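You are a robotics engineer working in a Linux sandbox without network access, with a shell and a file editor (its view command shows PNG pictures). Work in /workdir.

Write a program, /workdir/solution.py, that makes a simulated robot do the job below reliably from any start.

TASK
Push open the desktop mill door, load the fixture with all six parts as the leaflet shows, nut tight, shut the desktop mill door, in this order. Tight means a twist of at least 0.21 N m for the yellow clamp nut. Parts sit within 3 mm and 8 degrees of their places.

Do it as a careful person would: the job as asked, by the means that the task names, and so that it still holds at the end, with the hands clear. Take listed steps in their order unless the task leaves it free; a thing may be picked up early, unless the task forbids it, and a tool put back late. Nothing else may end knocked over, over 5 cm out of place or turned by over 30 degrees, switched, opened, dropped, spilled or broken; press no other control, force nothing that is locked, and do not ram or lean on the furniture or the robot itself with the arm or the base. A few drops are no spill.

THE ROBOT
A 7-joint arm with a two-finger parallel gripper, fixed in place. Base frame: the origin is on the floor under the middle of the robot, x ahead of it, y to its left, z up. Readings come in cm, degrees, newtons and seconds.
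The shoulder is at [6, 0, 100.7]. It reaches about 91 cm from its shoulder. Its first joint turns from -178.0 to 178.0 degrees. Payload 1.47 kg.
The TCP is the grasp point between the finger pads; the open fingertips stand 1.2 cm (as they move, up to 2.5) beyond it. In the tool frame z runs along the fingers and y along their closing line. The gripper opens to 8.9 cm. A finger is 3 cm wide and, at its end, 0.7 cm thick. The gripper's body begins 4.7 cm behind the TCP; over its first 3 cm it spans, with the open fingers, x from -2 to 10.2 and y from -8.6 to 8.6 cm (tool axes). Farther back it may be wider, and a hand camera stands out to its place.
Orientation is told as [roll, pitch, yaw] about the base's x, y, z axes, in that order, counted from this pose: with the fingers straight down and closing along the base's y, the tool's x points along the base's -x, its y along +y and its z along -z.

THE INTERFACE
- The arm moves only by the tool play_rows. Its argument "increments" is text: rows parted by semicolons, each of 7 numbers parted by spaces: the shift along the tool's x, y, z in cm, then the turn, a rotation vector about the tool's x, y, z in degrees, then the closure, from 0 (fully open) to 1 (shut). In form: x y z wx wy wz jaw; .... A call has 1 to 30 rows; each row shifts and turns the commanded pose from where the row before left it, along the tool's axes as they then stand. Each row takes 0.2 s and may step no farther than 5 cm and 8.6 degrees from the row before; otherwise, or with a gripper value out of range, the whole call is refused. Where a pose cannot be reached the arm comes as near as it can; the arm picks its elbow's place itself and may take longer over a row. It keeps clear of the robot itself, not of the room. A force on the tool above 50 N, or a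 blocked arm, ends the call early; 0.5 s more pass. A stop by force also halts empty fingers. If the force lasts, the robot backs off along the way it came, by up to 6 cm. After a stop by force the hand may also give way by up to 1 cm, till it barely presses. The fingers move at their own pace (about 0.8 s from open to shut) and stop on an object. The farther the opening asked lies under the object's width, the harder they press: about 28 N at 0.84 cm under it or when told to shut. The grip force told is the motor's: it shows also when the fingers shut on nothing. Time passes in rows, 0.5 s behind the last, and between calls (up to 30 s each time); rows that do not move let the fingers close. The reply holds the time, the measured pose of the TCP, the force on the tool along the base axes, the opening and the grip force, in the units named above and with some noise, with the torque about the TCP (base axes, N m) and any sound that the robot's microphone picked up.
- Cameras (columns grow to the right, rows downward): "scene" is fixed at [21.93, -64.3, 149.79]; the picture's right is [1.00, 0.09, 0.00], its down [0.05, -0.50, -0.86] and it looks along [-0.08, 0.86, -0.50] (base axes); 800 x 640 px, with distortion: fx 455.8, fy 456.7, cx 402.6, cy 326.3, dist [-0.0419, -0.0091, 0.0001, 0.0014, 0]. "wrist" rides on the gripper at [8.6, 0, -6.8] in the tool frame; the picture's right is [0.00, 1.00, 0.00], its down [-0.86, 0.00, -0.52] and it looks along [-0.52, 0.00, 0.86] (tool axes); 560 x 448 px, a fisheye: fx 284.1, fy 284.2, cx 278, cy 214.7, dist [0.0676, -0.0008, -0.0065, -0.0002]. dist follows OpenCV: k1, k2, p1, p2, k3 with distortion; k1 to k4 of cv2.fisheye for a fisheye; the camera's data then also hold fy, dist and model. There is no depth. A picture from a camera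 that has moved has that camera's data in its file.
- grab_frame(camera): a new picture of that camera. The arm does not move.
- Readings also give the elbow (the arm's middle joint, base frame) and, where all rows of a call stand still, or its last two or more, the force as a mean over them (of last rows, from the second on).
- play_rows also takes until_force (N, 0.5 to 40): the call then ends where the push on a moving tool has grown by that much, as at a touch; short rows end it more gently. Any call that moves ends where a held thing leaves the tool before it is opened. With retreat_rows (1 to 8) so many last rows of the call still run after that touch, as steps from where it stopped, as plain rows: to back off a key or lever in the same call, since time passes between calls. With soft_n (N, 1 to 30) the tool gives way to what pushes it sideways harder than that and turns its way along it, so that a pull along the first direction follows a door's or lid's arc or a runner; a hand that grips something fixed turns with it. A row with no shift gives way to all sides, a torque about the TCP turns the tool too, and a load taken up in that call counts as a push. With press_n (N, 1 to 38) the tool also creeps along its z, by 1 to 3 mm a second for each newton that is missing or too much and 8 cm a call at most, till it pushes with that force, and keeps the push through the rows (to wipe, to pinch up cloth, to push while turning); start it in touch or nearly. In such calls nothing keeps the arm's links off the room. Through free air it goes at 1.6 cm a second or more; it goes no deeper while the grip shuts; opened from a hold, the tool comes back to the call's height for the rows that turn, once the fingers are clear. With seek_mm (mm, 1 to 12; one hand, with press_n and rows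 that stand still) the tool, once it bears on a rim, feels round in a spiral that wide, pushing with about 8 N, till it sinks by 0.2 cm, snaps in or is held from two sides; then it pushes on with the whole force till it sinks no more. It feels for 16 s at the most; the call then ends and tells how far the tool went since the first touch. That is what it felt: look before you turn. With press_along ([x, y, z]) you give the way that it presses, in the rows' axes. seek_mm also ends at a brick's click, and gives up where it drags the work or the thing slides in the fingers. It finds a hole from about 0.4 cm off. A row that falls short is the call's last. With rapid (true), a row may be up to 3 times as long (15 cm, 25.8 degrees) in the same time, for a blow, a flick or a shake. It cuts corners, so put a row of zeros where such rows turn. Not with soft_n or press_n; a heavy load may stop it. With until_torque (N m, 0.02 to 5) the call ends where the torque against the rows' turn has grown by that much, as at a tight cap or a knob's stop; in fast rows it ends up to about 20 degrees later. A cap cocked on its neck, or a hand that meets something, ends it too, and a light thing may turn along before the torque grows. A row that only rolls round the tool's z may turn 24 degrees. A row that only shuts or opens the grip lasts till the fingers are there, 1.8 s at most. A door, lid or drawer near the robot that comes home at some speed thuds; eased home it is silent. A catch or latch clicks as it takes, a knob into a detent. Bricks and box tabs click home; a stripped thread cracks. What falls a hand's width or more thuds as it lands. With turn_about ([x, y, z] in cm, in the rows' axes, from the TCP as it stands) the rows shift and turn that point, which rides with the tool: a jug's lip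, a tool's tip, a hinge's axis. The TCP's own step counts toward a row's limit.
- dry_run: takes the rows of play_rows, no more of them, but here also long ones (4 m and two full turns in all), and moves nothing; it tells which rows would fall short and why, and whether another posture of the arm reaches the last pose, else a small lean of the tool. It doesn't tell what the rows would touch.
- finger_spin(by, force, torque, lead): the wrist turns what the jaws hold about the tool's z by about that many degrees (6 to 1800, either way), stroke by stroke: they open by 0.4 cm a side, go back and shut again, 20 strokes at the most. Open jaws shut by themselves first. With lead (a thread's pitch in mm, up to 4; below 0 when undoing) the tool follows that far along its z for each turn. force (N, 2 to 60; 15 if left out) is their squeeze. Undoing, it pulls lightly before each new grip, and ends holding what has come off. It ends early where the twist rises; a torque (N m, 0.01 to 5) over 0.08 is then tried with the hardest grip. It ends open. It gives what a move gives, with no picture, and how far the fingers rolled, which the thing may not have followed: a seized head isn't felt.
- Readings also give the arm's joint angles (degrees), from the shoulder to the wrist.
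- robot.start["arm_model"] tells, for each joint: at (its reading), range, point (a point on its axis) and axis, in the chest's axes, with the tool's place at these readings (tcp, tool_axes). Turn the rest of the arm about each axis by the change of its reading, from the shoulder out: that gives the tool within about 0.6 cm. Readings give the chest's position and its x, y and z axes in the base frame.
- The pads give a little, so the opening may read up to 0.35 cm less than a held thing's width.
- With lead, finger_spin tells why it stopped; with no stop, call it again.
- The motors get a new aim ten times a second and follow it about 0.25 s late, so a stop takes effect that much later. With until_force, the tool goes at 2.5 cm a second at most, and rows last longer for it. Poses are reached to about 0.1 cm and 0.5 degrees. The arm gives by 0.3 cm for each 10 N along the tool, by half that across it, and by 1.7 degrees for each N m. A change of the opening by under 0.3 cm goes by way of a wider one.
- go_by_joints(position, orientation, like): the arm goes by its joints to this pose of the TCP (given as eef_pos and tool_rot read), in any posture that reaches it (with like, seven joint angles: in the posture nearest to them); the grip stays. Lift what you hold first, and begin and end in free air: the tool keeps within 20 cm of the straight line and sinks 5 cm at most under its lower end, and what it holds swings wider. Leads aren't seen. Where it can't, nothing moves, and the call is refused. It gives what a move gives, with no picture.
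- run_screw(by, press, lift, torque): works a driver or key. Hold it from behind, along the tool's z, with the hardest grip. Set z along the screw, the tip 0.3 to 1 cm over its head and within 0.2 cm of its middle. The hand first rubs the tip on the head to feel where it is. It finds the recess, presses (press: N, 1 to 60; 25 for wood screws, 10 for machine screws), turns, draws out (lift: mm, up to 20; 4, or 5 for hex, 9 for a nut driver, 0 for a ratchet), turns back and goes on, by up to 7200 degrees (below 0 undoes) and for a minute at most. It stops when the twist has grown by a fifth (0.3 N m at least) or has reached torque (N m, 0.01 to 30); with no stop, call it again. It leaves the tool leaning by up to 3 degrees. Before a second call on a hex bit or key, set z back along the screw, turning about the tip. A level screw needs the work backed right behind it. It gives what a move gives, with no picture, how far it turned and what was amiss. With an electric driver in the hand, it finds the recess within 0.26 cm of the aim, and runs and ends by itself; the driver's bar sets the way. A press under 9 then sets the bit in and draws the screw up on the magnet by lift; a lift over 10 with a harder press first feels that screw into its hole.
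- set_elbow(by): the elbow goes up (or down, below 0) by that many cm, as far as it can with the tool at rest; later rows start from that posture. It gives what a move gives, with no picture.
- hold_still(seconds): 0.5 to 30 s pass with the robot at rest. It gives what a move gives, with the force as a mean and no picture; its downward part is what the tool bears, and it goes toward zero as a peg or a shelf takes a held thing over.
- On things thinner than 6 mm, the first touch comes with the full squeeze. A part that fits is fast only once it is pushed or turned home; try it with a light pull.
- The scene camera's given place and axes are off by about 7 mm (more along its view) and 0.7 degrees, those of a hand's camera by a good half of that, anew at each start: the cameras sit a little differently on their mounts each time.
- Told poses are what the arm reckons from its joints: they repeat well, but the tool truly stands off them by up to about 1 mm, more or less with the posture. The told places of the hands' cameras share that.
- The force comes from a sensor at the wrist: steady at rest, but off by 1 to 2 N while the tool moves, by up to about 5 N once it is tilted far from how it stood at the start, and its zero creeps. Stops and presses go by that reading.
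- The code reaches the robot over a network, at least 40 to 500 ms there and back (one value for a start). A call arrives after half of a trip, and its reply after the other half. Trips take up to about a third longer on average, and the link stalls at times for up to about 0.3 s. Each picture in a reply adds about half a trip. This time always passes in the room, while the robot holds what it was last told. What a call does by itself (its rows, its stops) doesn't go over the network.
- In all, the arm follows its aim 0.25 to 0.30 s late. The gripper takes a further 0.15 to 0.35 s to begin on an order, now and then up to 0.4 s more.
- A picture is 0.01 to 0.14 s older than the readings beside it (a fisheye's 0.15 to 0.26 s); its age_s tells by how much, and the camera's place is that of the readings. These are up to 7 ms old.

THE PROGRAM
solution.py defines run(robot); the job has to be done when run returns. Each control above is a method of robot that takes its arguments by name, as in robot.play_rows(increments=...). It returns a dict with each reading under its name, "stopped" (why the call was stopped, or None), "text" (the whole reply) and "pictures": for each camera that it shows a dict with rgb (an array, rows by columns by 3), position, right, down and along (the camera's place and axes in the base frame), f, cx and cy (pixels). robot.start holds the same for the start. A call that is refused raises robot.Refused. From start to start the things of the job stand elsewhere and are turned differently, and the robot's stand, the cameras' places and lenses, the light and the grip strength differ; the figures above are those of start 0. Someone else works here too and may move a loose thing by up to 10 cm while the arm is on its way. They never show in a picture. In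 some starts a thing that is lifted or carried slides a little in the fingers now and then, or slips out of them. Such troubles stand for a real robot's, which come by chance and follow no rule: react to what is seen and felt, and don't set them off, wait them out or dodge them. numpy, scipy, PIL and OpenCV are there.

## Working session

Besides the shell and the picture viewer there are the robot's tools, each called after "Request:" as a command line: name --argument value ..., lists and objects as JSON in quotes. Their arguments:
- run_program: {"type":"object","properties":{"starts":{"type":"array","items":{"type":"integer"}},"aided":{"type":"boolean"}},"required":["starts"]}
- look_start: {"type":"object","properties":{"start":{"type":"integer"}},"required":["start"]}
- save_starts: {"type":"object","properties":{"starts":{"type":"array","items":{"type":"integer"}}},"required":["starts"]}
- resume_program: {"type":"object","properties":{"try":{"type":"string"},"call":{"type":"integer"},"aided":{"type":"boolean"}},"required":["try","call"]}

Start 0 reads:
time_s: 0.0
eef_pos: [40.8, 34.45, 105.84]
tool_rot: [0.1, 0.0, 0.0]
force: [0.0, 0.0, 0.0]
wrist_torque: [0.0, 0.0, 0.0]
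opening: 8.88
finger_force: 0.1
joint angles: [43.1, 2.0, 1.6, 99.7, 0.0, 78.4, -135.2]
elbow: [10.5, 4.41, 129.81]
chest position: [-0.0, -0.01, 100.71]
chest axes: [[1.0, 0.0, 0.0], [0.0, 1.0, 0.0], [0.0, 0.0, 1.0]]
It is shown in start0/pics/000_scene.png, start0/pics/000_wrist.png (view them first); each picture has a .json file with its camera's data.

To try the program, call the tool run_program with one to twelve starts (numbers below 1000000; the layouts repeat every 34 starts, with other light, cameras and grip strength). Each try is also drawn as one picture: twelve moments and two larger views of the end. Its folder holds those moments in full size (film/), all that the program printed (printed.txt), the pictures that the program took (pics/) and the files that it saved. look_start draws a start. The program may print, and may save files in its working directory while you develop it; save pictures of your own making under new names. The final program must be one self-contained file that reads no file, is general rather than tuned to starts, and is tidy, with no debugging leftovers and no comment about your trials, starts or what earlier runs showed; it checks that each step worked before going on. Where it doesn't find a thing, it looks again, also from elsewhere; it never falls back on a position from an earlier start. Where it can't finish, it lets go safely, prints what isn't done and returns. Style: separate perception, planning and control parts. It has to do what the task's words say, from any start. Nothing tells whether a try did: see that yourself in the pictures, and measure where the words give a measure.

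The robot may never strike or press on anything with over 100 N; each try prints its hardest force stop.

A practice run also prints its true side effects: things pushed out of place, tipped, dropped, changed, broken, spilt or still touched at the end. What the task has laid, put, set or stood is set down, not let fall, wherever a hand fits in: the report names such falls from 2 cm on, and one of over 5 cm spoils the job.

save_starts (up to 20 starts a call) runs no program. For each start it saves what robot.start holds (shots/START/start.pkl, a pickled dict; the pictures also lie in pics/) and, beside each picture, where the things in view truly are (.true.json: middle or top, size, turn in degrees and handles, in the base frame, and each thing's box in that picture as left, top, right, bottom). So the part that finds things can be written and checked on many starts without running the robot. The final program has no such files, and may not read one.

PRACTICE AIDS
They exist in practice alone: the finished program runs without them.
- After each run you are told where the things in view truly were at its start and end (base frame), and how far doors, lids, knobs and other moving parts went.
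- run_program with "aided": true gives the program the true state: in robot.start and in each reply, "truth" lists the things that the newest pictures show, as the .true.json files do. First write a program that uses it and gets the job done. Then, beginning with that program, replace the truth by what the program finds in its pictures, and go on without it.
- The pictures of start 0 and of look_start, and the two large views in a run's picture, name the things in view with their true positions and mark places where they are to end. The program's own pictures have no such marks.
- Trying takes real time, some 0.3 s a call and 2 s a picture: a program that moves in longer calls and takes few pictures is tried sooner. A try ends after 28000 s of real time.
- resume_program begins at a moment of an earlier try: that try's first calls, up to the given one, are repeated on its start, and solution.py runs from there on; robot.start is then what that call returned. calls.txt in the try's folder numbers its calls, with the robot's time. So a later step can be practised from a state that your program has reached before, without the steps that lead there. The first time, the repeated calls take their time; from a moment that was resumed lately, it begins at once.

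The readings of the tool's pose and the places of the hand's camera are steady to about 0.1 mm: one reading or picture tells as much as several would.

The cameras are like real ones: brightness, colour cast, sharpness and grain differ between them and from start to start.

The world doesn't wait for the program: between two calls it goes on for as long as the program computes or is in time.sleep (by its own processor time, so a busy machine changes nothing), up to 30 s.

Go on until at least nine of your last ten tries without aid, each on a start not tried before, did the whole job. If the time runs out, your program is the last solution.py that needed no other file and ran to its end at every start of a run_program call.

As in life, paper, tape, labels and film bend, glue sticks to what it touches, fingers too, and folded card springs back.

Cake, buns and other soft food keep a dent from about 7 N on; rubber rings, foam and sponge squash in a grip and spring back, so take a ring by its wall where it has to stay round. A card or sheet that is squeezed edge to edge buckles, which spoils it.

```bash
cd /workdir; ls -laR . | head -50; cat start0/pics/*.json; nproc; python3 -c "import cv2, scipy, numpy; print(cv2.__version__, scipy.__version__, numpy.__version__)"; pip list 2>/dev/null
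```

```text
.:
total 16
drwxr-xr-x  4 agent agent 4096 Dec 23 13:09 .
drwxr-xr-x 22 root  root  4096 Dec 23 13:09 ..
drwxr-xr-x  2 agent agent 4096 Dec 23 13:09 pics
drwxr-xr-x  3 agent agent 4096 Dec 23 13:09 start0

./pics:
total 8
drwxr-xr-x 2 agent agent 4096 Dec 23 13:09 .
drwxr-xr-x 4 agent agent 4096 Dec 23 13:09 ..

./start0:
total 12
drwxr-xr-x 3 agent agent 4096 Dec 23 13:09 .
drwxr-xr-x 4 agent agent 4096 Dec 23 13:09 ..
drwxr-xr-x 2 agent agent 4096 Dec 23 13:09 pics

./start0/pics:
total 1016
drwxr-xr-x 2 agent agent   4096 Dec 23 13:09 .
drwxr-xr-x 3 agent agent   4096 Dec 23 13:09 ..
-rw-r--r-- 1 agent agent    272 Jan  1  1970 000_scene.json
-rw-r--r-- 1 agent agent 733467 Jan  1  1970 000_scene.png
-rw-r--r-- 1 agent agent    271 Jan  1  1970 000_wrist.json
-rw-r--r-- 1 agent agent 285118 Jan  1  1970 000_wrist.png
{"position": [21.93, -64.3, 149.79], "right": [0.9958, 0.091, 0.0], "down": [0.0457, -0.4997, -0.865], "along": [-0.0787, 0.8614, -0.5018], "f": 455.8, "cx": 402.6, "cy": 326.3, "fy": 456.7, "dist": [-0.0419, -0.0091, 0.0001, 0.0014, 0], "model": "radial", "age_s": 0.096}{"position": [32.19, 34.56, 112.57], "right": [0.0014, 1.0, 0.0011], "down": [0.8562, -0.0018, 0.5166], "along": [0.5166, 0.0002, -0.8562], "f": 284.1, "cx": 278.0, "cy": 214.7, "fy": 284.2, "dist": [0.0676, -0.0008, -0.0065, -0.0002], "model": "fisheye", "age_s": 0.188}2
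4.12.0 1.16.1 2.3.5
```

View /workdir/start0/pics/000_scene.png

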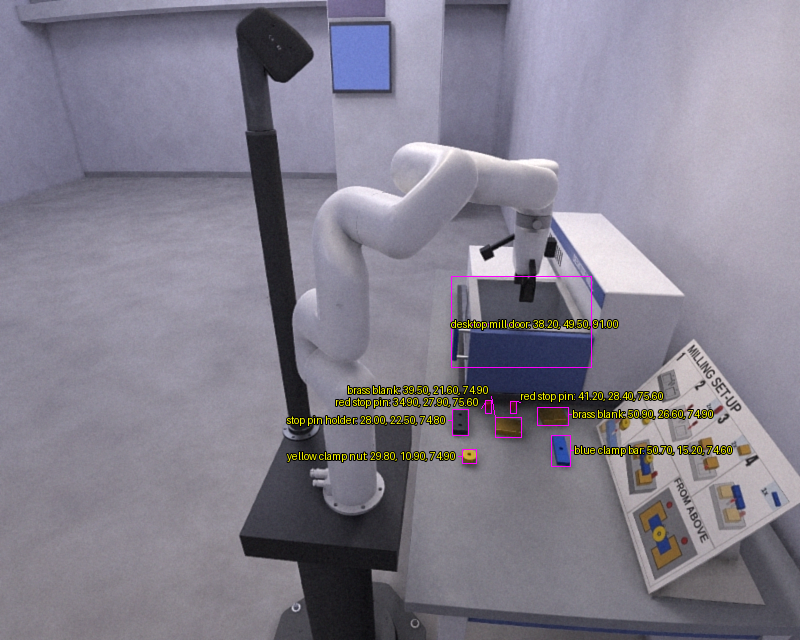

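View /workdir/start0/pics/000_wrist.png

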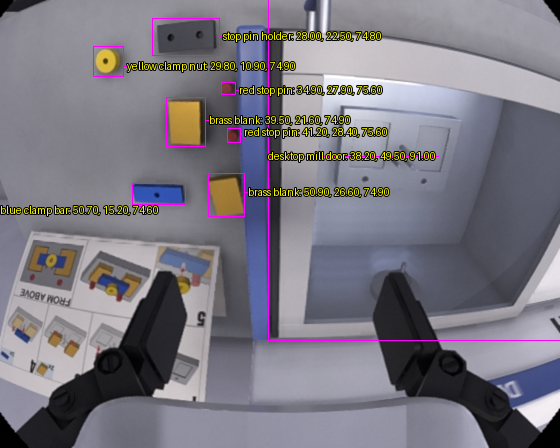

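Request:
save_starts --starts '[0,1,2,3,4,5,6,7,8,9,10,11,12,13,14,15,16,17,18,19]'

```text
shots/0: start.pkl, pics/000_scene.true.json, pics/000_wrist.true.json
shots/1: start.pkl, pics/000_scene.true.json, pics/000_wrist.true.json
shots/2: start.pkl, pics/000_scene.true.json, pics/000_wrist.true.json
shots/3: start.pkl, pics/000_scene.true.json, pics/000_wrist.true.json
shots/4: start.pkl, pics/000_scene.true.json, pics/000_wrist.true.json
shots/5: start.pkl, pics/000_scene.true.json, pics/000_wrist.true.json
shots/6: start.pkl, pics/000_scene.true.json, pics/000_wrist.true.json
shots/7: start.pkl, pics/000_scene.true.json, pics/000_wrist.true.json
shots/8: start.pkl, pics/000_scene.true.json, pics/000_wrist.true.json
shots/9: start.pkl, pics/000_scene.true.json, pics/000_wrist.true.json
shots/10: start.pkl, pics/000_scene.true.json, pics/000_wrist.true.json
shots/11: start.pkl, pics/000_scene.true.json, pics/000_wrist.true.json
shots/12: start.pkl, pics/000_scene.true.json, pics/000_wrist.true.json
shots/13: start.pkl, pics/000_scene.true.json, pics/000_wrist.true.json
shots/14: start.pkl, pics/000_scene.true.json, pics/000_wrist.true.json
shots/15: start.pkl, pics/000_scene.true.json, pics/000_wrist.true.json
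shots/16: start.pkl, pics/000_scene.true.json, pics/000_wrist.true.json
shots/17: start.pkl, pics/000_scene.true.json, pics/000_wrist.true.json
shots/18: start.pkl, pics/000_scene.true.json, pics/000_wrist.true.json
shots/19: start.pkl, pics/000_scene.true.json, pics/000_wrist.true.json
```

Request:
look_start --start 1

```text
time_s: 0.0
eef_pos: [34.97, 30.31, 111.5]
tool_rot: [0.0, -0.1, 0.0]
force: [0.0, 0.0, 0.0]
wrist_torque: [0.0, 0.0, 0.0]
opening: 8.88
finger_force: 0.0
joint angles: [43.5, -10.8, 2.5, 104.2, 0.4, 86.5, -134.1]
elbow: [5.58, -0.1, 130.52]
chest position: [-0.01, -0.02, 100.71]
chest axes: [[1.0, 0.0, 0.0], [0.0, 1.0, 0.0], [0.0, 0.0, 1.0]]
pictures: runs/002_start1/pics/000_scene.png, runs/002_start1/pics/000_wrist.png
```

```bash
cd /workdir; ls -R shots/0; cat shots/0/pics/*.true.json; python3 -c "
import pickle
d=pickle.load(open('shots/0/start.pkl','rb'))
for k,v in d.items():
    if k=='pictures':
        for c,p in v.items():
            print(c,{a:(b if a!='rgb' else b.shape) for a,b in p.items()})
    else: print(k,repr(v))
"
```

```text
shots/0:
pics
start.pkl

shots/0/pics:
000_scene.json
000_scene.png
000_scene.true.json
000_wrist.json
000_wrist.png
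000_wrist.true.json
{"time_s": 0.0, "things": [{"name": "desktop mill door", "centre": [38.2, 49.5, 91.0], "handles": [[26.1, 37.3, 88.0]], "moves": "slides", "axis": [0.0, 1.0, 0.0], "now": 0.0, "shut_open": [0.0, 31.0], "box": [451, 276, 591, 367]}, {"name": "red stop pin", "centre": [41.2, 28.4, 75.6], "size": [1.4, 1.4, 3.2], "yaw": 164.0, "tilt": 0, "foot_top_z": [74.0, 77.2], "box": [510, 401, 516, 413]}, {"name": "red stop pin", "centre": [34.9, 27.9, 75.6], "size": [1.4, 1.4, 3.2], "yaw": -117.0, "tilt": 0, "foot_top_z": [74.0, 77.2], "box": [485, 400, 491, 413]}, {"name": "brass blank", "centre": [50.9, 26.6, 74.9], "size": [4.4, 6.0, 1.8], "yaw": 99.0, "tilt": 0, "foot_top_z": [74.0, 75.8], "box": [537, 407, 568, 425]}, {"name": "brass blank", "centre": [39.5, 21.6, 74.9], "size": [4.4, 6.0, 1.8], "yaw": 86.0, "tilt": 0, "foot_top_z": [74.0, 75.8], "box": [495, 417, 521, 437]}, {"name": "blue clamp bar", "centre": [50.7, 15.2, 74.6], "size": [8.4, 2.8, 1.2], "yaw": 87.0, "tilt": 0, "foot_top_z": [74.0, 75.2], "box": [551, 435, 570, 466]}, {"name": "yellow clamp nut", "centre": [29.8, 10.9, 74.9], "size": [3.2, 3.2, 1.8], "yaw": 10.0, "tilt": 0, "foot_top_z": [74.0, 75.8], "box": [462, 449, 476, 463]}, {"name": "stop pin holder", "centre": [28.0, 22.5, 74.8], "size": [7.4, 3.6, 1.6], "yaw": -90.0, "tilt": 0, "foot_top_z": [74.0, 75.6], "box": [452, 409, 468, 435]}]}{"time_s": 0.0, "things": [{"name": "desktop mill door", "centre": [38.2, 49.5, 91.0], "handles": [[26.1, 37.3, 88.0]], "moves": "slides", "axis": [0.0, 1.0, 0.0], "now": 0.0, "shut_open": [0.0, 31.0], "box": [268, -29, 618, 340]}, {"name": "red stop pin", "centre": [41.2, 28.4, 75.6], "size": [1.4, 1.4, 3.2], "yaw": 164.0, "tilt": 0, "foot_top_z": [74.0, 77.2], "box": [227, 128, 240, 142]}, {"name":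 "red stop pin", "centre": [34.9, 27.9, 75.6], "size": [1.4, 1.4, 3.2], "yaw": -117.0, "tilt": 0, "foot_top_z": [74.0, 77.2], "box": [221, 82, 235, 94]}, {"name": "brass blank", "centre": [50.9, 26.6, 74.9], "size": [4.4, 6.0, 1.8], "yaw": 99.0, "tilt": 0, "foot_top_z": [74.0, 75.8], "box": [208, 173, 244, 216]}, {"name": "brass blank", "centre": [39.5, 21.6, 74.9], "size": [4.4, 6.0, 1.8], "yaw": 86.0, "tilt": 0, "foot_top_z": [74.0, 75.8], "box": [166, 97, 205, 146]}, {"name": "blue clamp bar", "centre": [50.7, 15.2, 74.6], "size": [8.4, 2.8, 1.2], "yaw": 87.0, "tilt": 0, "foot_top_z": [74.0, 75.2], "box": [132, 183, 185, 204]}, {"name": "yellow clamp nut", "centre": [29.8, 10.9, 74.9], "size": [3.2, 3.2, 1.8], "yaw": 10.0, "tilt": 0, "foot_top_z": [74.0, 75.8], "box": [93, 46, 123, 76]}, {"name": "stop pin holder", "centre": [28.0, 22.5, 74.8], "size": [7.4, 3.6, 1.6], "yaw": -90.0, "tilt": 0, "foot_top_z": [74.0, 75.6], "box": [152, 18, 219, 55]}]}stopped None
text 'time_s: 0.0\neef_pos: [40.8, 34.45, 105.84]\ntool_rot: [0.1, 0.0, 0.0]\nforce: [0.0, 0.0, 0.0]\nwrist_torque: [0.0, 0.0, 0.0]\nopening: 8.88\nfinger_force: 0.1\njoint angles: [43.1, 2.0, 1.6, 99.7, 0.0, 78.4, -135.2]\nelbow: [10.5, 4.41, 129.81]\nchest position: [-0.0, -0.01, 100.71]\nchest axes: [[1.0, 0.0, 0.0], [0.0, 1.0, 0.0], [0.0, 0.0, 1.0]]'
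time_s 0.0
eef_pos [40.8, 34.45, 105.84]
tool_rot [0.1, 0.0, 0.0]
force [0.0, 0.0, 0.0]
wrist_torque [0.0, 0.0, 0.0]
opening 8.88
finger_force 0.1
joint angles [43.1, 2.0, 1.6, 99.7, 0.0, 78.4, -135.2]
elbow [10.5, 4.41, 129.81]
chest position [-0.0, -0.01, 100.71]
chest axes [[1.0, 0.0, 0.0], [0.0, 1.0, 0.0], [0.0, 0.0, 1.0]]
scene {'position': array([ 21.93, -64.3 , 149.79]), 'right': array([0.9958, 0.091 , 0.    ]), 'down': array([ 0.0457, -0.4997, -0.865 ]), 'along': array([-0.0787,  0.8614, -0.5018]), 'f': 455.8, 'cx': 402.6, 'cy': 326.3, 'fy': 456.7, 'dist': array([-0.0419, -0.0091,  0.0001,  0.0014,  0.    ]), 'model': 'radial', 'age_s': 0.096, 'rgb': (640, 800, 3)}
wrist {'position': array([ 32.19,  34.56, 112.57]), 'right': array([0.0014, 1.    , 0.0011]), 'down': array([ 0.8562, -0.0018,  0.5166]), 'along': array([ 5.166e-01,  2.000e-04, -8.562e-01]), 'f': 284.1, 'cx': 278.0, 'cy': 214.7, 'fy': 284.2, 'dist': array([ 0.0676, -0.0008, -0.0065, -0.0002]), 'model': 'fisheye', 'age_s': 0.188, 'rgb': (448, 560, 3)}
arm_model {'at': [43.11, 1.97, 1.61, 99.66, -0.01, 78.35, -135.25], 'range': [[-175.0, 175.0], [-116.0, 118.0], [-175.0, 175.0], [-3.0, 181.0], [-175.0, 175.0], [-95.0, 178.0], [-175.0, 175.0]], 'point': [[6.0, 0.0, 0.0], [6.0, 0.0, 0.0], [6.73, 0.69, 29.28], [10.46, 4.38, 29.1], [35.41, 29.08, 29.79], [35.41, 29.08, 29.79], [40.81, 34.44, 20.1]], 'axis': [[0.0, 0.0, 1.0], [-0.6833, 0.7301, 0.0], [0.025, 0.0234, 0.9994], [-0.7036, 0.7106, 0.001], [0.6959, 0.6894, -0.2014], [-0.7037, 0.7105, 0.0008], [-0.0002, 0.0009, -1.0]], 'slides': [False, False, False, False, False, False, False], 'tcp': [40.8, 34.45, 5.12], 'tool_axes': [[-1.0, 0.0005, 0.0002], [0.0005, 1.0, 0.0009], [-0.0002, 0.0009, -1.0]]}
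```

View /workdir/runs/002_start1/pics/000_scene.png

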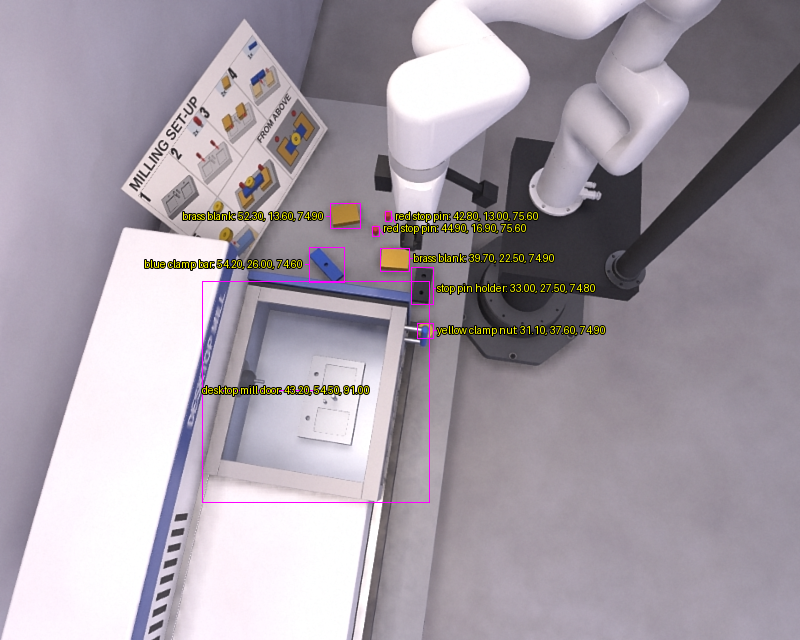

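View /workdir/runs/002_start1/pics/000_wrist.png

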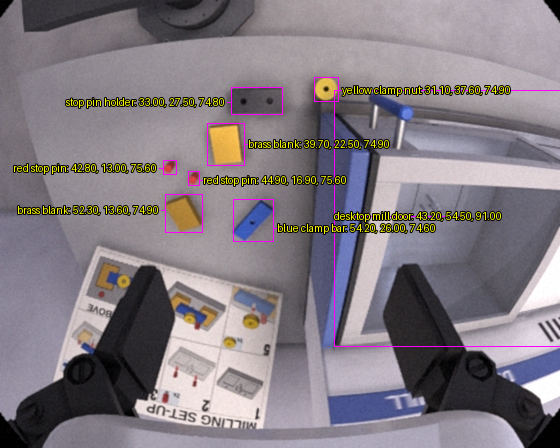

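Request:
save_starts --starts '[20,21,22,23,24,25,26,27,28,29,30,31,32,33]'

```text
shots/20: start.pkl, pics/000_scene.true.json, pics/000_wrist.true.json
shots/21: start.pkl, pics/000_scene.true.json, pics/000_wrist.true.json
shots/22: start.pkl, pics/000_scene.true.json, pics/000_wrist.true.json
shots/23: start.pkl, pics/000_scene.true.json, pics/000_wrist.true.json
shots/24: start.pkl, pics/000_scene.true.json, pics/000_wrist.true.json
shots/25: start.pkl, pics/000_scene.true.json, pics/000_wrist.true.json
shots/26: start.pkl, pics/000_scene.true.json, pics/000_wrist.true.json
shots/27: start.pkl, pics/000_scene.true.json, pics/000_wrist.true.json
shots/28: start.pkl, pics/000_scene.true.json, pics/000_wrist.true.json
shots/29: start.pkl, pics/000_scene.true.json, pics/000_wrist.true.json
shots/30: start.pkl, pics/000_scene.true.json, pics/000_wrist.true.json
shots/31: start.pkl, pics/000_scene.true.json, pics/000_wrist.true.json
shots/32: start.pkl, pics/000_scene.true.json, pics/000_wrist.true.json
shots/33: start.pkl, pics/000_scene.true.json, pics/000_wrist.true.json
```

```bash
cd /workdir; mkdir -p dev; cat > dev/survey.py <<'E'
import pickle,json,numpy as np,cv2
for s in range(34):
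    d=pickle.load(open(f'shots/{s}/start.pkl','rb'))
    T={}
    for c in ('scene','wrist'):
        for t in json.load(open(f'shots/{s}/pics/000_{c}.true.json'))['things']:
            k=(t['name'],tuple(t['centre']))
            T.setdefault(k,[t,''])[1]+=c[0]
    print(s,'eef',d['eef_pos'],d['tool_rot'],'chest',d['chest position'],'cam',d['pictures']['scene']['position'])
    o=[]
    for k,(t,c) in T.items():
        if 'door' in k[0]: print('   door',t['centre'],t['handles'],t['axis'],t['now'],t['shut_open'],c)
        else: o.append(f"{k[0].split()[-1]} {t['centre'][0]},{t['centre'][1]},{t['centre'][2]} y{t['yaw']:.0f}"+(f" t{t['tilt']}" if t['tilt'] else '')+('' if c=='sw' else ' ['+c+']'))
    print('   ','; '.join(o))
E
python3 dev/survey.py; python3 - <<'E'
import json,glob,collections
S=collections.Counter()
for f in glob.glob('/workdir/shots/*/pics/*.true.json'):
    for t in json.load(open(f))['things']:
        S[(t['name'],str(t.get('size')))]+=1
print(S)
E
```

```text
0 eef [40.8, 34.45, 105.84] [0.1, 0.0, 0.0] chest [-0.0, -0.01, 100.71] cam [ 21.93 -64.3  149.79]
   door [38.2, 49.5, 91.0] [[26.1, 37.3, 88.0]] [0.0, 1.0, 0.0] 0.0 [0.0, 31.0] sw
    pin 41.2,28.4,75.6 y164; pin 34.9,27.9,75.6 y-117; blank 50.9,26.6,74.9 y99; blank 39.5,21.6,74.9 y86; bar 50.7,15.2,74.6 y87; nut 29.8,10.9,74.9 y10; holder 28.0,22.5,74.8 y-90
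1 eef [34.97, 30.31, 111.5] [0.0, -0.1, 0.0] chest [-0.01, -0.02, 100.71] cam [ 30.69  70.55 185.96]
   door [43.2, 54.5, 91.0] [[31.1, 42.3, 88.0]] [0.0, 1.0, 0.0] 0.0 [0.0, 31.0] sw
    pin 42.8,13.0,75.6 y169; pin 44.9,16.9,75.6 y72; blank 39.7,22.5,74.9 y-86; blank 52.3,13.6,74.9 y-71; bar 54.2,26.0,74.6 y-40; nut 31.1,37.6,74.9 y113; holder 33.0,27.5,74.8 y-90
2 eef [53.38, 1.06, 103.91] [0.0, -0.1, 0.0] chest [-0.01, -0.01, 100.71] cam [  5.33 -64.42 133.73]
   door [53.2, 44.5, 91.0] [[41.1, 32.3, 88.0]] [0.0, 1.0, 0.0] 0.0 [0.0, 31.0] sw
    pin 40.7,10.9,75.6 y26; pin 56.8,13.2,75.6 y71; blank 62.0,21.0,74.9 y134; blank 57.9,8.0,74.9 y96; bar 51.8,21.8,74.6 y72; nut 50.1,-3.3,74.9 y123; leaflet 79.6,-2.5,87.3 y-95; holder 43.0,17.5,74.8 y-90
3 eef [19.83, -33.21, 105.7] [0.1, 0.1, 0.0] chest [0.0, -0.0, 100.71] cam [-19.12  -3.39 216.93]
   door [44.5, -38.2, 91.0] [[32.3, -26.1, 88.0]] [1.0, 0.0, 0.0] 0.0 [0.0, 31.0] sw
    pin 0.9,-32.4,75.6 y-172; pin 24.5,-25.8,75.6 y-117; blank 14.0,-37.5,74.9 y24; blank 6.5,-26.2,74.9 y-23; bar 4.0,-41.6,74.6 y-178; nut -2.6,-28.2,74.9 y-83; holder 17.5,-28.0,74.8 y180
4 eef [20.1, -37.36, 105.59] [0.0, 0.0, 0.0] chest [0.02, 0.0, 100.69] cam [ 39.81  64.3  133.83]
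   door [54.5, -38.2, 91.0] [[42.3, -26.1, 88.0]] [1.0, 0.0, 0.0] 0.0 [0.0, 31.0] sw
    pin 18.1,-34.1,75.6 y-8; pin 30.3,-23.2,75.6 y22; blank 27.3,-42.3,74.9 y130; blank 13.7,-45.4,74.9 y148; bar 8.4,-27.4,74.6 y-100; nut 29.5,-50.9,74.9 y-161; holder 27.5,-28.0,74.8 y180; leaflet 15.5,-72.4,87.3 y-178
5 eef [45.02, 28.38, 111.86] [0.0, 0.0, 0.0] chest [-0.0, 0.02, 100.71] cam [ 22.43 -64.32 134.07]
   door [38.2, 54.5, 91.0] [[26.1, 42.3, 88.0]] [0.0, 1.0, 0.0] 0.0 [0.0, 31.0] sw
    pin 22.1,35.6,75.6 y-21; pin 31.8,20.0,75.6 y-41; blank 42.4,30.8,74.9 y-158; blank 38.8,18.3,74.9 y176; bar 49.8,20.4,74.6 y-8; nut 27.7,12.1,74.9 y47; holder 28.0,27.5,74.8 y-90; leaflet 71.1,11.1,87.3 y-92
6 eef [38.79, -5.69, 112.24] [0.0, 0.0, -0.1] chest [-0.02, 0.0, 100.68] cam [  5.37 -64.62 133.57]
   door [49.5, -48.2, 91.0] [[37.3, -36.1, 88.0]] [1.0, 0.0, 0.0] 0.0 [0.0, 31.0] sw
    pin 11.0,-55.1,75.6 y139; pin 32.2,-32.1,75.6 y-148; blank 11.1,-41.0,74.9 y111; blank 2.2,-51.5,74.9 y83; bar 27.0,-45.7,74.6 y-150; nut 5.5,-32.7,74.9 y82
7 eef [24.78, 40.44, 105.7] [0.0, 0.0, 0.0] chest [-0.0, -0.0, 100.69] cam [ 27.31  -0.82 181.91]
   door [27.4, 55.0, 91.0] [[27.4, 37.8, 88.0]] [-0.71, 0.71, 0.0] 0.0 [0.0, 31.0] sw
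    pin 29.2,32.7,75.6 y1; pin 34.7,24.8,75.6 y64; blank 47.2,37.6,74.9 y-1; blank 49.8,27.7,74.9 y57; bar 59.8,33.2,74.6 y-6; nut 50.9,18.0,74.9 y62; holder 39.3,28.6,74.8 y-45
8 eef [17.87, 36.99, 108.89] [0.0, -0.1, 0.0] chest [0.0, -0.02, 100.71] cam [ 13.27  47.66 216.09]
   door [53.2, 44.5, 91.0] [[41.1, 32.3, 88.0]] [0.0, 1.0, 0.0] 0.0 [0.0, 31.0] sw
    pin 46.3,-1.6,75.6 y58; pin 48.9,14.3,75.6 y-133; blank 57.9,9.4,74.9 y25; blank 38.9,37.3,74.9 y34; bar 53.0,22.9,74.6 y27; nut 40.0,1.5,74.9 y-37
9 eef [36.65, 13.89, 113.65] [0.0, 0.0, 0.0] chest [-0.01, 0.0, 100.69] cam [ -0.65  51.05 216.75]
   door [43.2, 44.5, 91.0] [[31.1, 32.3, 88.0]] [0.0, 1.0, 0.0] 0.0 [0.0, 31.0] sw
    pin 40.6,20.5,75.6 y-160; pin 61.5,7.6,75.6 y55; blank 43.8,-6.2,74.9 y-94; blank 44.3,7.3,74.9 y24; bar 49.2,17.6,74.6 y-163; nut 35.5,5.7,74.9 y155; holder 33.0,17.5,74.8 y-90
10 eef [22.05, 30.76, 110.53] [0.0, 0.0, 0.0] chest [0.01, 0.0, 100.7] cam [ 19.19  34.33 186.88]
   door [43.2, 49.5, 91.0] [[31.1, 37.3, 88.0]] [0.0, 1.0, 0.0] 0.0 [0.0, 31.0] sw
    pin 50.7,21.4,75.6 y43; pin 43.6,12.2,75.6 y-172; blank 27.5,35.6,74.9 y-125; blank 43.2,25.6,74.9 y97; bar 42.2,0.6,74.6 y164; nut 49.5,11.4,74.9 y97; holder 33.0,22.5,74.8 y-90
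11 eef [36.69, -28.25, 114.27] [0.0, 0.1, -0.2] chest [0.0, 0.0, 100.69] cam [ 39.77  49.26 133.92]
   door [49.5, -38.2, 91.0] [[37.3, -26.1, 88.0]] [1.0, 0.0, 0.0] 0.0 [0.0, 31.0] sw
    pin 25.9,-43.7,75.6 y100; pin 27.5,-53.4,75.6 y-81; blank 5.9,-41.1,74.9 y139; blank 15.3,-34.5,74.9 y-72; bar 25.8,-36.1,74.6 y62; nut 14.7,-42.2,74.9 y104; holder 22.5,-28.0,74.8 y180
12 eef [38.73, 24.7, 110.12] [0.0, 0.0, 0.0] chest [0.0, -0.03, 100.7] cam [ -2.38  60.3  217.69]
   door [38.2, 54.5, 91.0] [[26.1, 42.3, 88.0]] [0.0, 1.0, 0.0] 0.0 [0.0, 31.0] sw
    pin 45.7,22.7,75.6 y48; pin 36.2,16.7,75.6 y-70; blank 43.6,33.1,74.9 y94; blank 35.8,25.1,74.9 y154; bar 38.0,11.2,74.6 y11; nut 50.9,21.1,74.9 y22; holder 28.0,27.5,74.8 y-90; leaflet 71.5,11.3,87.3 y-97
13 eef [26.22, 34.15, 105.26] [0.0, 0.0, 0.1] chest [-0.01, -0.01, 100.71] cam [ 47.87 -29.02 157.31]
   door [20.3, 55.0, 91.0] [[20.4, 37.8, 88.0]] [-0.71, 0.71, 0.0] 0.0 [0.0, 31.0] sw
    pin 47.6,38.1,75.6 y41; pin 22.4,33.4,75.6 y9; blank 50.4,30.1,74.9 y-108; blank 39.4,38.9,74.9 y177; bar 56.3,36.1,74.6 y170; nut 40.9,25.4,74.9 y5; holder 32.2,28.6,74.8 y-45
14 eef [31.08, 38.92, 103.94] [0.0, 0.0, 0.0] chest [-0.01, -0.01, 100.69] cam [  4.95 -49.32 133.75]
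   door [38.2, 49.5, 91.0] [[26.1, 37.3, 88.0]] [0.0, 1.0, 0.0] 0.0 [0.0, 31.0] sw
    pin 22.7,21.9,75.6 y10; pin 42.7,22.3,75.6 y105; blank 23.7,35.2,74.9 y-42; blank 50.9,27.8,74.9 y171; bar 48.7,15.8,74.6 y-102; nut 41.5,10.3,74.9 y126; holder 28.0,22.5,74.8 y-90
15 eef [47.11, 25.18, 108.58] [0.0, 0.0, 0.0] chest [0.0, 0.0, 100.7] cam [ 20.47  29.16 189.74]
   door [43.2, 39.5, 91.0] [[31.1, 27.3, 88.0]] [0.0, 1.0, 0.0] 0.0 [0.0, 31.0] sw
    pin 48.9,12.7,75.6 y-82; pin 29.4,2.8,75.6 y41; blank 40.6,15.9,74.9 y63; blank 53.1,-2.4,74.9 y169; bar 53.8,11.3,74.6 y88; nut 38.8,8.5,74.9 y51; holder 33.0,12.5,74.8 y-90
16 eef [5.88, 37.1, 114.54] [0.0, 0.0, 0.0] chest [0.01, 0.0, 100.71] cam [  9.27  74.64 216.76]
   door [38.2, 49.5, 91.0] [[26.1, 37.3, 88.0]] [0.0, 1.0, 0.0] 0.0 [0.0, 31.0] sw
    pin 24.4,32.8,75.6 y-141; pin 36.1,22.9,75.6 y37; blank 35.1,15.9,74.9 y167; blank 38.1,4.7,74.9 y-175; bar 45.3,26.1,74.6 y10; nut 28.1,8.9,74.9 y-129
17 eef [40.56, -28.2, 112.02] [0.1, -0.1, 0.1] chest [0.02, -0.0, 100.69] cam [  5.45 -49.93 133.52]
   door [49.5, -43.2, 91.0] [[37.3, -31.1, 88.0]] [1.0, 0.0, 0.0] 0.0 [0.0, 31.0] sw
    pin 28.2,-43.1,75.6 y-164; pin 36.8,-27.6,75.6 y145; blank 0.9,-34.2,74.9 y165; blank 13.0,-42.7,74.9 y138; bar 21.2,-52.3,74.6 y147; nut 11.4,-55.0,74.9 y107; holder 22.5,-33.0,74.8 y180
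18 eef [19.46, 40.19, 106.47] [0.0, 0.0, 0.0] chest [0.01, -0.02, 100.71] cam [  9.43  51.98 216.91]
   door [48.2, 39.5, 91.0] [[36.1, 27.3, 88.0]] [0.0, 1.0, 0.0] 0.0 [0.0, 31.0] sw
    pin 65.1,9.1,75.6 y157; pin 46.7,16.4,75.6 y-105; blank 48.8,10.7,74.9 y-74; blank 44.1,0.6,74.9 y177; bar 47.8,-8.4,74.6 y-135; nut 38.7,-8.1,74.9 y41
19 eef [42.56, 31.02, 107.4] [0.0, 0.0, 0.1] chest [-0.01, 0.01, 100.7] cam [ 22.27 -49.42 133.69]
   door [48.2, 39.5, 91.0] [[36.1, 27.3, 88.0]] [0.0, 1.0, 0.0] 0.0 [0.0, 31.0] sw
    pin 33.4,14.0,75.6 y170; pin 43.8,15.3,75.6 y-35; blank 54.7,9.4,74.9 y32; blank 42.2,1.0,74.9 y-43; bar 58.6,-5.8,74.6 y16; nut 54.6,1.4,74.9 y101; holder 38.0,12.5,74.8 y-90
20 eef [8.57, 47.81, 111.76] [-0.1, 0.1, -0.1] chest [-0.01, -0.01, 100.7] cam [ 39.7  -49.29 133.93]
   door [34.4, 47.9, 91.0] [[34.5, 30.7, 88.0]] [-0.71, 0.71, 0.0] 0.0 [0.0, 31.0] sw
    pin 31.6,30.8,75.6 y10; pin 37.1,21.5,75.6 y124; blank 63.4,5.8,74.9 y-90; blank 58.4,35.8,74.9 y21; bar 69.2,21.9,74.6 y160; nut 54.4,28.0,74.9 y49
21 eef [36.35, 14.49, 105.17] [0.0, 0.1, 0.0] chest [0.0, -0.01, 100.7] cam [ 22.34 -49.5  133.65]
   door [63.2, 34.5, 91.0] [[51.1, 22.3, 88.0]] [0.0, 1.0, 0.0] 0.0 [0.0, 31.0] sw
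    pin 51.3,17.7,75.6 y-28; pin 58.5,13.2,75.6 y-45; blank 64.3,7.0,74.9 y-161; blank 58.3,-3.8,74.9 y60; bar 68.2,-10.1,74.6 y33; nut 80.0,2.1,74.9 y7; holder 53.0,7.5,74.8 y-90
22 eef [40.59, -22.24, 107.72] [0.0, 0.0, 0.0] chest [0.01, 0.01, 100.68] cam [ 17.9  -46.31 184.56]
   door [69.1, -20.3, 91.0] [[51.9, -20.4, 88.0]] [0.71, 0.71, 0.0] 0.0 [0.0, 31.0] sw
    pin 28.8,-40.1,75.6 y179; pin 34.7,-37.5,75.6 y-135; blank 44.0,-43.1,74.9 y-92; blank 34.0,-45.2,74.9 y-39; bar 54.9,-40.7,74.6 y155; nut 62.6,-55.1,74.9 y-169; holder 42.8,-32.2,74.8 y-135
23 eef [40.76, -5.16, 112.76] [-0.2, 0.0, 0.2] chest [-0.01, -0.01, 100.72] cam [  5.36 -64.33 149.89]
   door [58.2, 39.5, 91.0] [[46.1, 27.3, 88.0]] [0.0, 1.0, 0.0] 0.0 [0.0, 31.0] sw
    pin 54.4,12.0,75.6 y116; pin 42.5,11.0,75.6 y-57; blank 67.3,7.8,74.9 y-153; blank 44.3,23.2,74.9 y95; bar 62.7,17.1,74.6 y167; nut 50.8,2.8,74.9 y48; holder 48.0,12.5,74.8 y-90
24 eef [31.45, 35.72, 109.13] [0.0, 0.0, 0.1] chest [0.02, -0.0, 100.7] cam [ 39.84 -64.27 133.88]
   door [43.2, 54.5, 91.0] [[31.1, 42.3, 88.0]] [0.0, 1.0, 0.0] 0.0 [0.0, 31.0] sw
    pin 39.5,18.5,75.6 y-88; pin 57.4,19.4,75.6 y68; blank 48.2,29.3,74.9 y-153; blank 49.5,7.0,74.9 y-104; bar 38.1,3.1,74.6 y54; nut 29.9,37.6,74.9 y-100; holder 33.0,27.5,74.8 y-90
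25 eef [43.92, 0.58, 104.63] [0.0, 0.0, 0.1] chest [-0.0, -0.02, 100.7] cam [ -5.12  54.85 218.1 ]
   door [38.2, 54.5, 91.0] [[26.1, 42.3, 88.0]] [0.0, 1.0, 0.0] 0.0 [0.0, 31.0] sw
    pin 46.1,27.4,75.6 y22; pin 43.7,15.6,75.6 y178; blank 41.1,32.9,74.9 y-106; blank 34.8,4.5,74.9 y96; bar 52.7,17.2,74.6 y172; nut 49.3,32.2,74.9 y101; leaflet 72.8,10.6,87.3 y-96; holder 28.0,27.5,74.8 y-90
26 eef [41.0, 24.74, 108.3] [0.0, 0.0, 0.0] chest [0.0, 0.0, 100.69] cam [ 21.84 -64.35 133.73]
   door [43.2, 39.5, 91.0] [[31.1, 27.3, 88.0]] [0.0, 1.0, 0.0] 0.0 [0.0, 31.0] sw
    pin 51.7,16.9,75.6 y36; pin 28.8,18.7,75.6 y-65; blank 28.9,24.7,74.9 y97; blank 41.7,11.2,74.9 y96; bar 59.2,8.6,74.6 y63; nut 51.3,3.5,74.9 y-29; holder 33.0,12.5,74.8 y-90
27 eef [45.73, -19.41, 108.33] [0.0, 0.0, 0.0] chest [-0.0, 0.01, 100.7] cam [ 22.92  24.3  183.25]
   door [58.2, 29.5, 91.0] [[46.1, 17.3, 88.0]] [0.0, 1.0, 0.0] 0.0 [0.0, 31.0] sw
    pin 59.3,-6.1,75.6 y79; pin 55.1,7.9,75.6 y-127; blank 54.6,-12.4,74.9 y-125; blank 44.1,-13.9,74.9 y178; bar 64.1,2.5,74.6 y12; nut 43.8,14.1,74.9 y-141; holder 48.0,2.5,74.8 y-90
28 eef [36.11, 24.64, 113.89] [0.0, -0.1, -0.1] chest [0.0, 0.01, 100.7] cam [-18.38  18.92 214.12]
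   door [20.3, 55.0, 91.0] [[20.4, 37.8, 88.0]] [-0.71, 0.71, 0.0] 0.0 [0.0, 31.0] sw
    pin 45.2,40.7,75.6 y167; pin 25.3,28.8,75.6 y109; blank 50.6,30.4,74.9 y32; blank 57.8,22.4,74.9 y-29; bar 41.0,44.6,74.6 y-111; nut 41.4,29.3,74.9 y99; holder 32.2,28.6,74.8 y-45
29 eef [36.53, 12.52, 113.31] [-0.3, -0.1, -0.1] chest [-0.01, -0.02, 100.71] cam [ -5.22 -89.45 220.45]
   door [48.2, 39.5, 91.0] [[36.1, 27.3, 88.0]] [0.0, 1.0, 0.0] 0.0 [0.0, 31.0] sw
    pin 39.1,4.0,75.6 y-100; pin 33.5,15.9,75.6 y-34; blank 58.5,15.3,74.9 y119; blank 46.3,12.9,74.9 y-170; bar 46.2,-10.9,74.6 y24; nut 56.5,5.4,74.9 y-59; holder 38.0,12.5,74.8 y-90
30 eef [35.48, 31.69, 110.72] [0.0, 0.0, 0.0] chest [0.01, 0.0, 100.71] cam [  5.28 -64.44 149.69]
   door [48.2, 39.5, 91.0] [[36.1, 27.3, 88.0]] [0.0, 1.0, 0.0] 0.0 [0.0, 31.0] sw
    pin 49.7,10.5,75.6 y-26; pin 41.0,2.4,75.6 y103; blank 53.0,18.2,74.9 y-9; blank 59.5,6.9,74.9 y91; bar 36.3,2.3,74.6 y-96; nut 34.2,28.6,74.9 y111; holder 38.0,12.5,74.8 y-90
31 eef [21.52, 31.26, 110.71] [0.1, 0.0, 0.0] chest [0.02, 0.02, 100.71] cam [ 40.11 -49.2  134.03]
   door [20.3, 55.0, 91.0] [[20.4, 37.8, 88.0]] [-0.71, 0.71, 0.0] 0.0 [0.0, 31.0] sw
    pin 55.1,21.2,75.6 y6; pin 35.1,40.5,75.6 y-94; blank 46.7,21.7,74.9 y142; blank 45.2,42.0,74.9 y35; bar 51.6,31.2,74.6 y-145; nut 55.1,40.0,74.9 y-89; holder 32.2,28.6,74.8 y-45
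32 eef [6.38, 38.95, 106.75] [0.0, -0.1, 0.1] chest [-0.01, 0.01, 100.69] cam [ 40.19 -49.3  133.83]
   door [38.2, 49.5, 91.0] [[26.1, 37.3, 88.0]] [0.0, 1.0, 0.0] 0.0 [0.0, 31.0] sw
    pin 43.3,27.3,75.6 y-95; pin 23.0,6.8,75.6 y-123; blank 34.2,21.9,74.9 y-176; blank 43.7,13.7,74.9 y-95; bar 49.1,26.4,74.6 y-91; nut 37.2,29.9,74.9 y41; holder 28.0,22.5,74.8 y-90
33 eef [17.63, 31.15, 108.34] [0.0, 0.1, -0.1] chest [0.01, 0.01, 100.71] cam [ 21.87 -64.24 133.94]
   door [38.2, 44.5, 91.0] [[26.1, 32.3, 88.0]] [0.0, 1.0, 0.0] 0.0 [0.0, 31.0] sw
    pin 37.5,16.9,75.6 y67; pin 23.7,22.0,75.6 y174; blank 49.5,6.4,74.9 y112; blank 42.4,22.7,74.9 y173; bar 50.5,19.1,74.6 y86; nut 23.5,6.6,74.9 y-65; holder 28.0,17.5,74.8 y-90
Counter({('red stop pin', '[1.4, 1.4, 3.2]'): 136, ('brass blank', '[4.4, 6.0, 1.8]'): 136, ('desktop mill door', 'None'): 68, ('blue clamp bar', '[8.4, 2.8, 1.2]'): 68, ('yellow clamp nut', '[3.2, 3.2, 1.8]'): 68, ('stop pin holder', '[7.4, 3.6, 1.6]'): 58, ('leaflet', '[42.0, 19.3, 26.5]'): 10})
```

```bash
cd /workdir; cat > dev/mont.py <<'E'
import pickle,json,numpy as np,cv2
for cam,sz in (('wrist',(420,336)),('scene',(420,336))):
  for b in range(3):
    ims=[]
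    for s in range(b*12,b*12+12):
        if s<34:
            d=pickle.load(open(f'shots/{s}/start.pkl','rb'))
            im=cv2.resize(d['pictures'][cam]['rgb'][:,:,::-1],sz,interpolation=cv2.INTER_AREA).copy()
            cv2.putText(im,str(s),(5,25),0,0.9,(0,255,0),2)
        else: im=np.zeros((sz[1],sz[0],3),np.uint8)
        ims.append(im)
    cv2.imwrite(f'dev/m_{cam}{b}.png',np.vstack([np.hstack(ims[i*4:i*4+4]) for i in range(3)]))
E
python3 dev/mont.py
```

```text
(no output)
```

View /workdir/dev/m_wrist0.png

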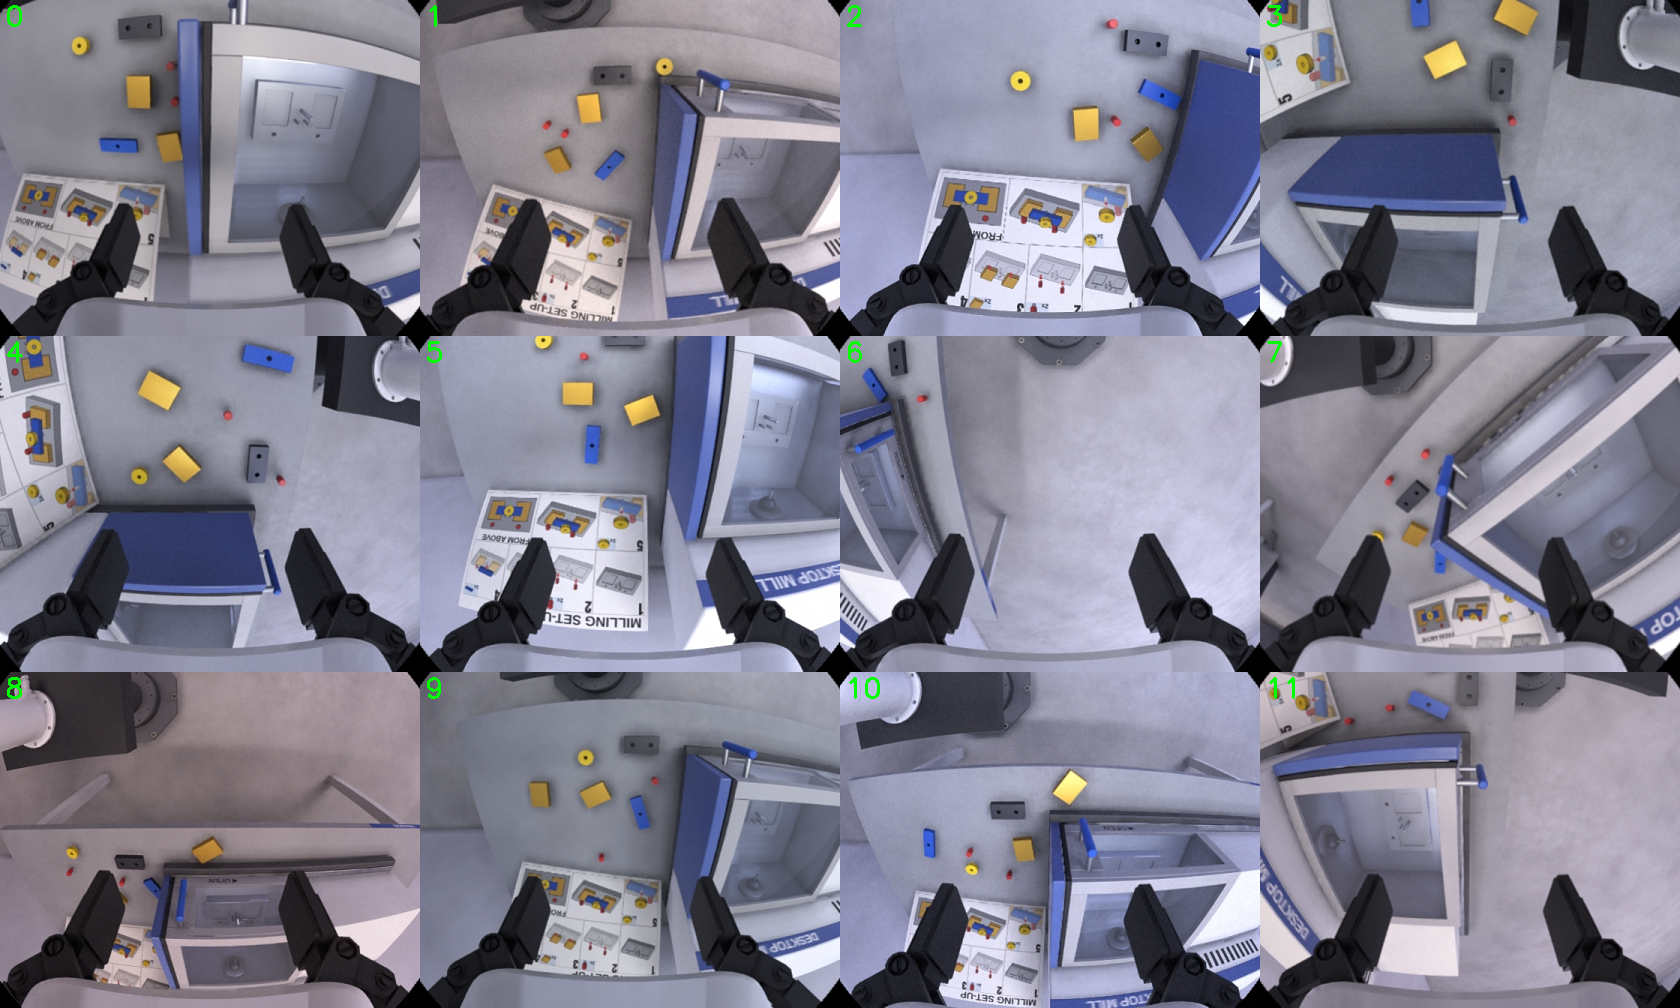

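View /workdir/dev/m_scene0.png

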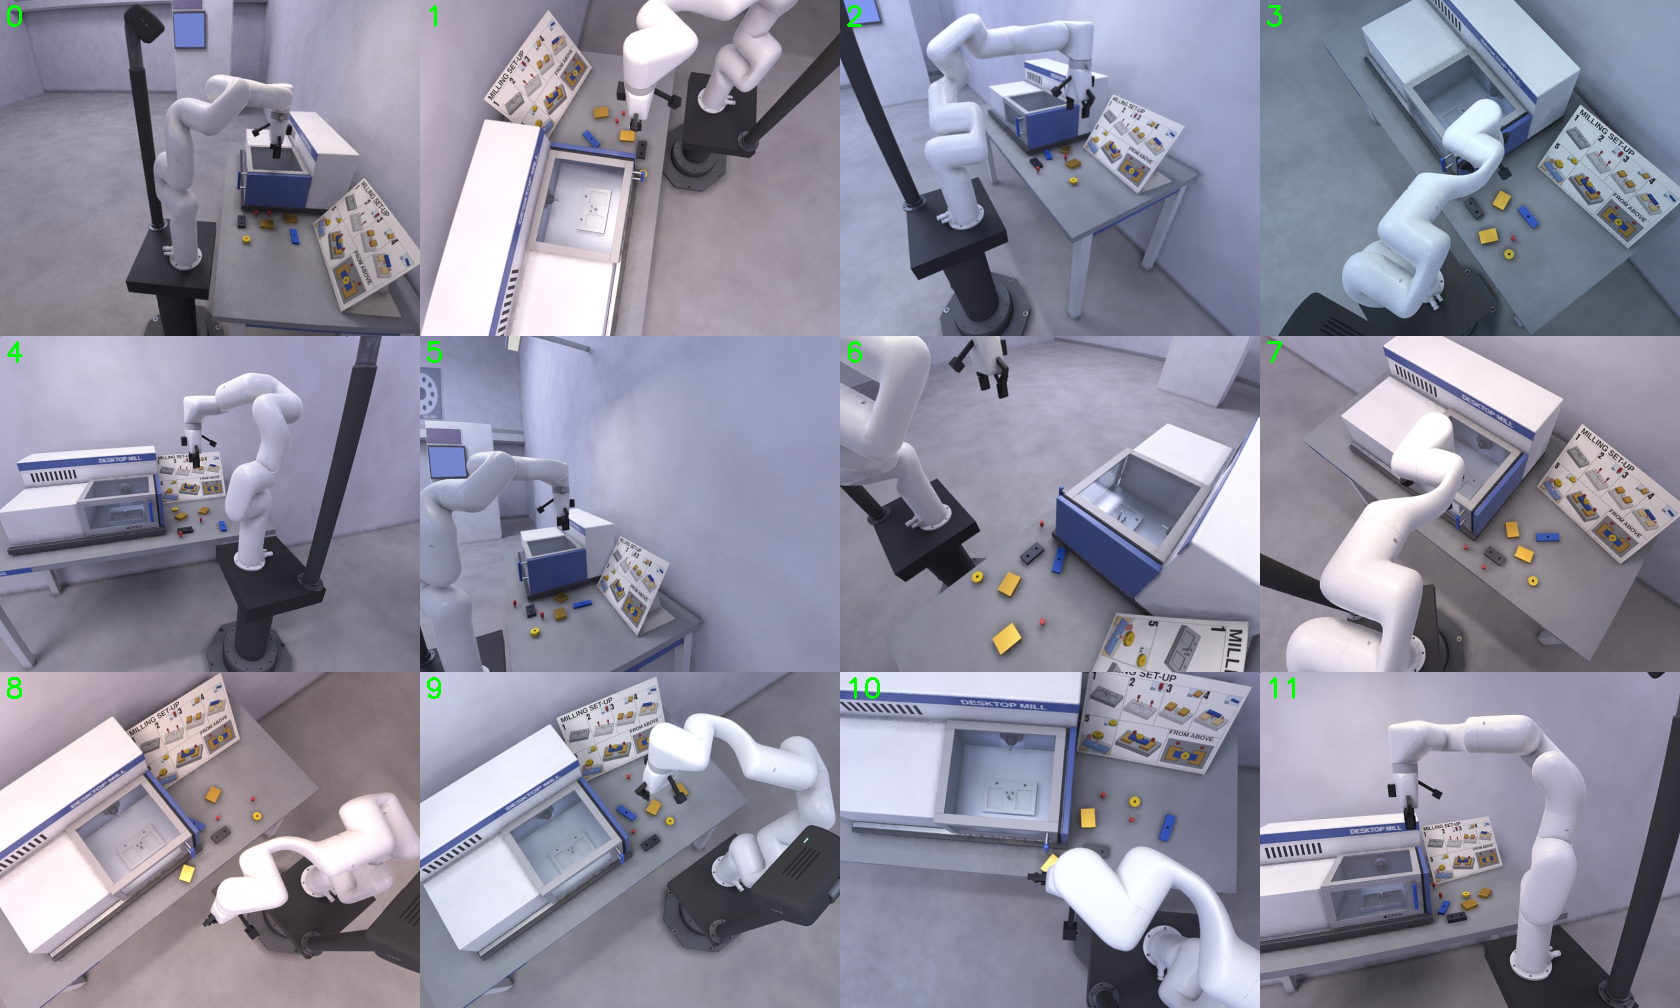

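```bash
cd /workdir; cat > dev/crop.py <<'E'
import sys,cv2
f,x0,y0,x1,y1,k,o=sys.argv[1:8]
im=cv2.imread(f)[int(y0):int(y1),int(x0):int(x1)]
cv2.imwrite(o,cv2.resize(im,None,fx=float(k),fy=float(k),interpolation=cv2.INTER_CUBIC))
E
python3 dev/crop.py shots/7/pics/000_scene.png 520 150 800 450 4 dev/a.png; python3 dev/crop.py shots/4/pics/000_scene.png 0 190 460 440 3 dev/b.png; python3 dev/crop.py shots/10/pics/000_scene.png 150 0 800 420 2 dev/c.png
```

```text
(no output)
```

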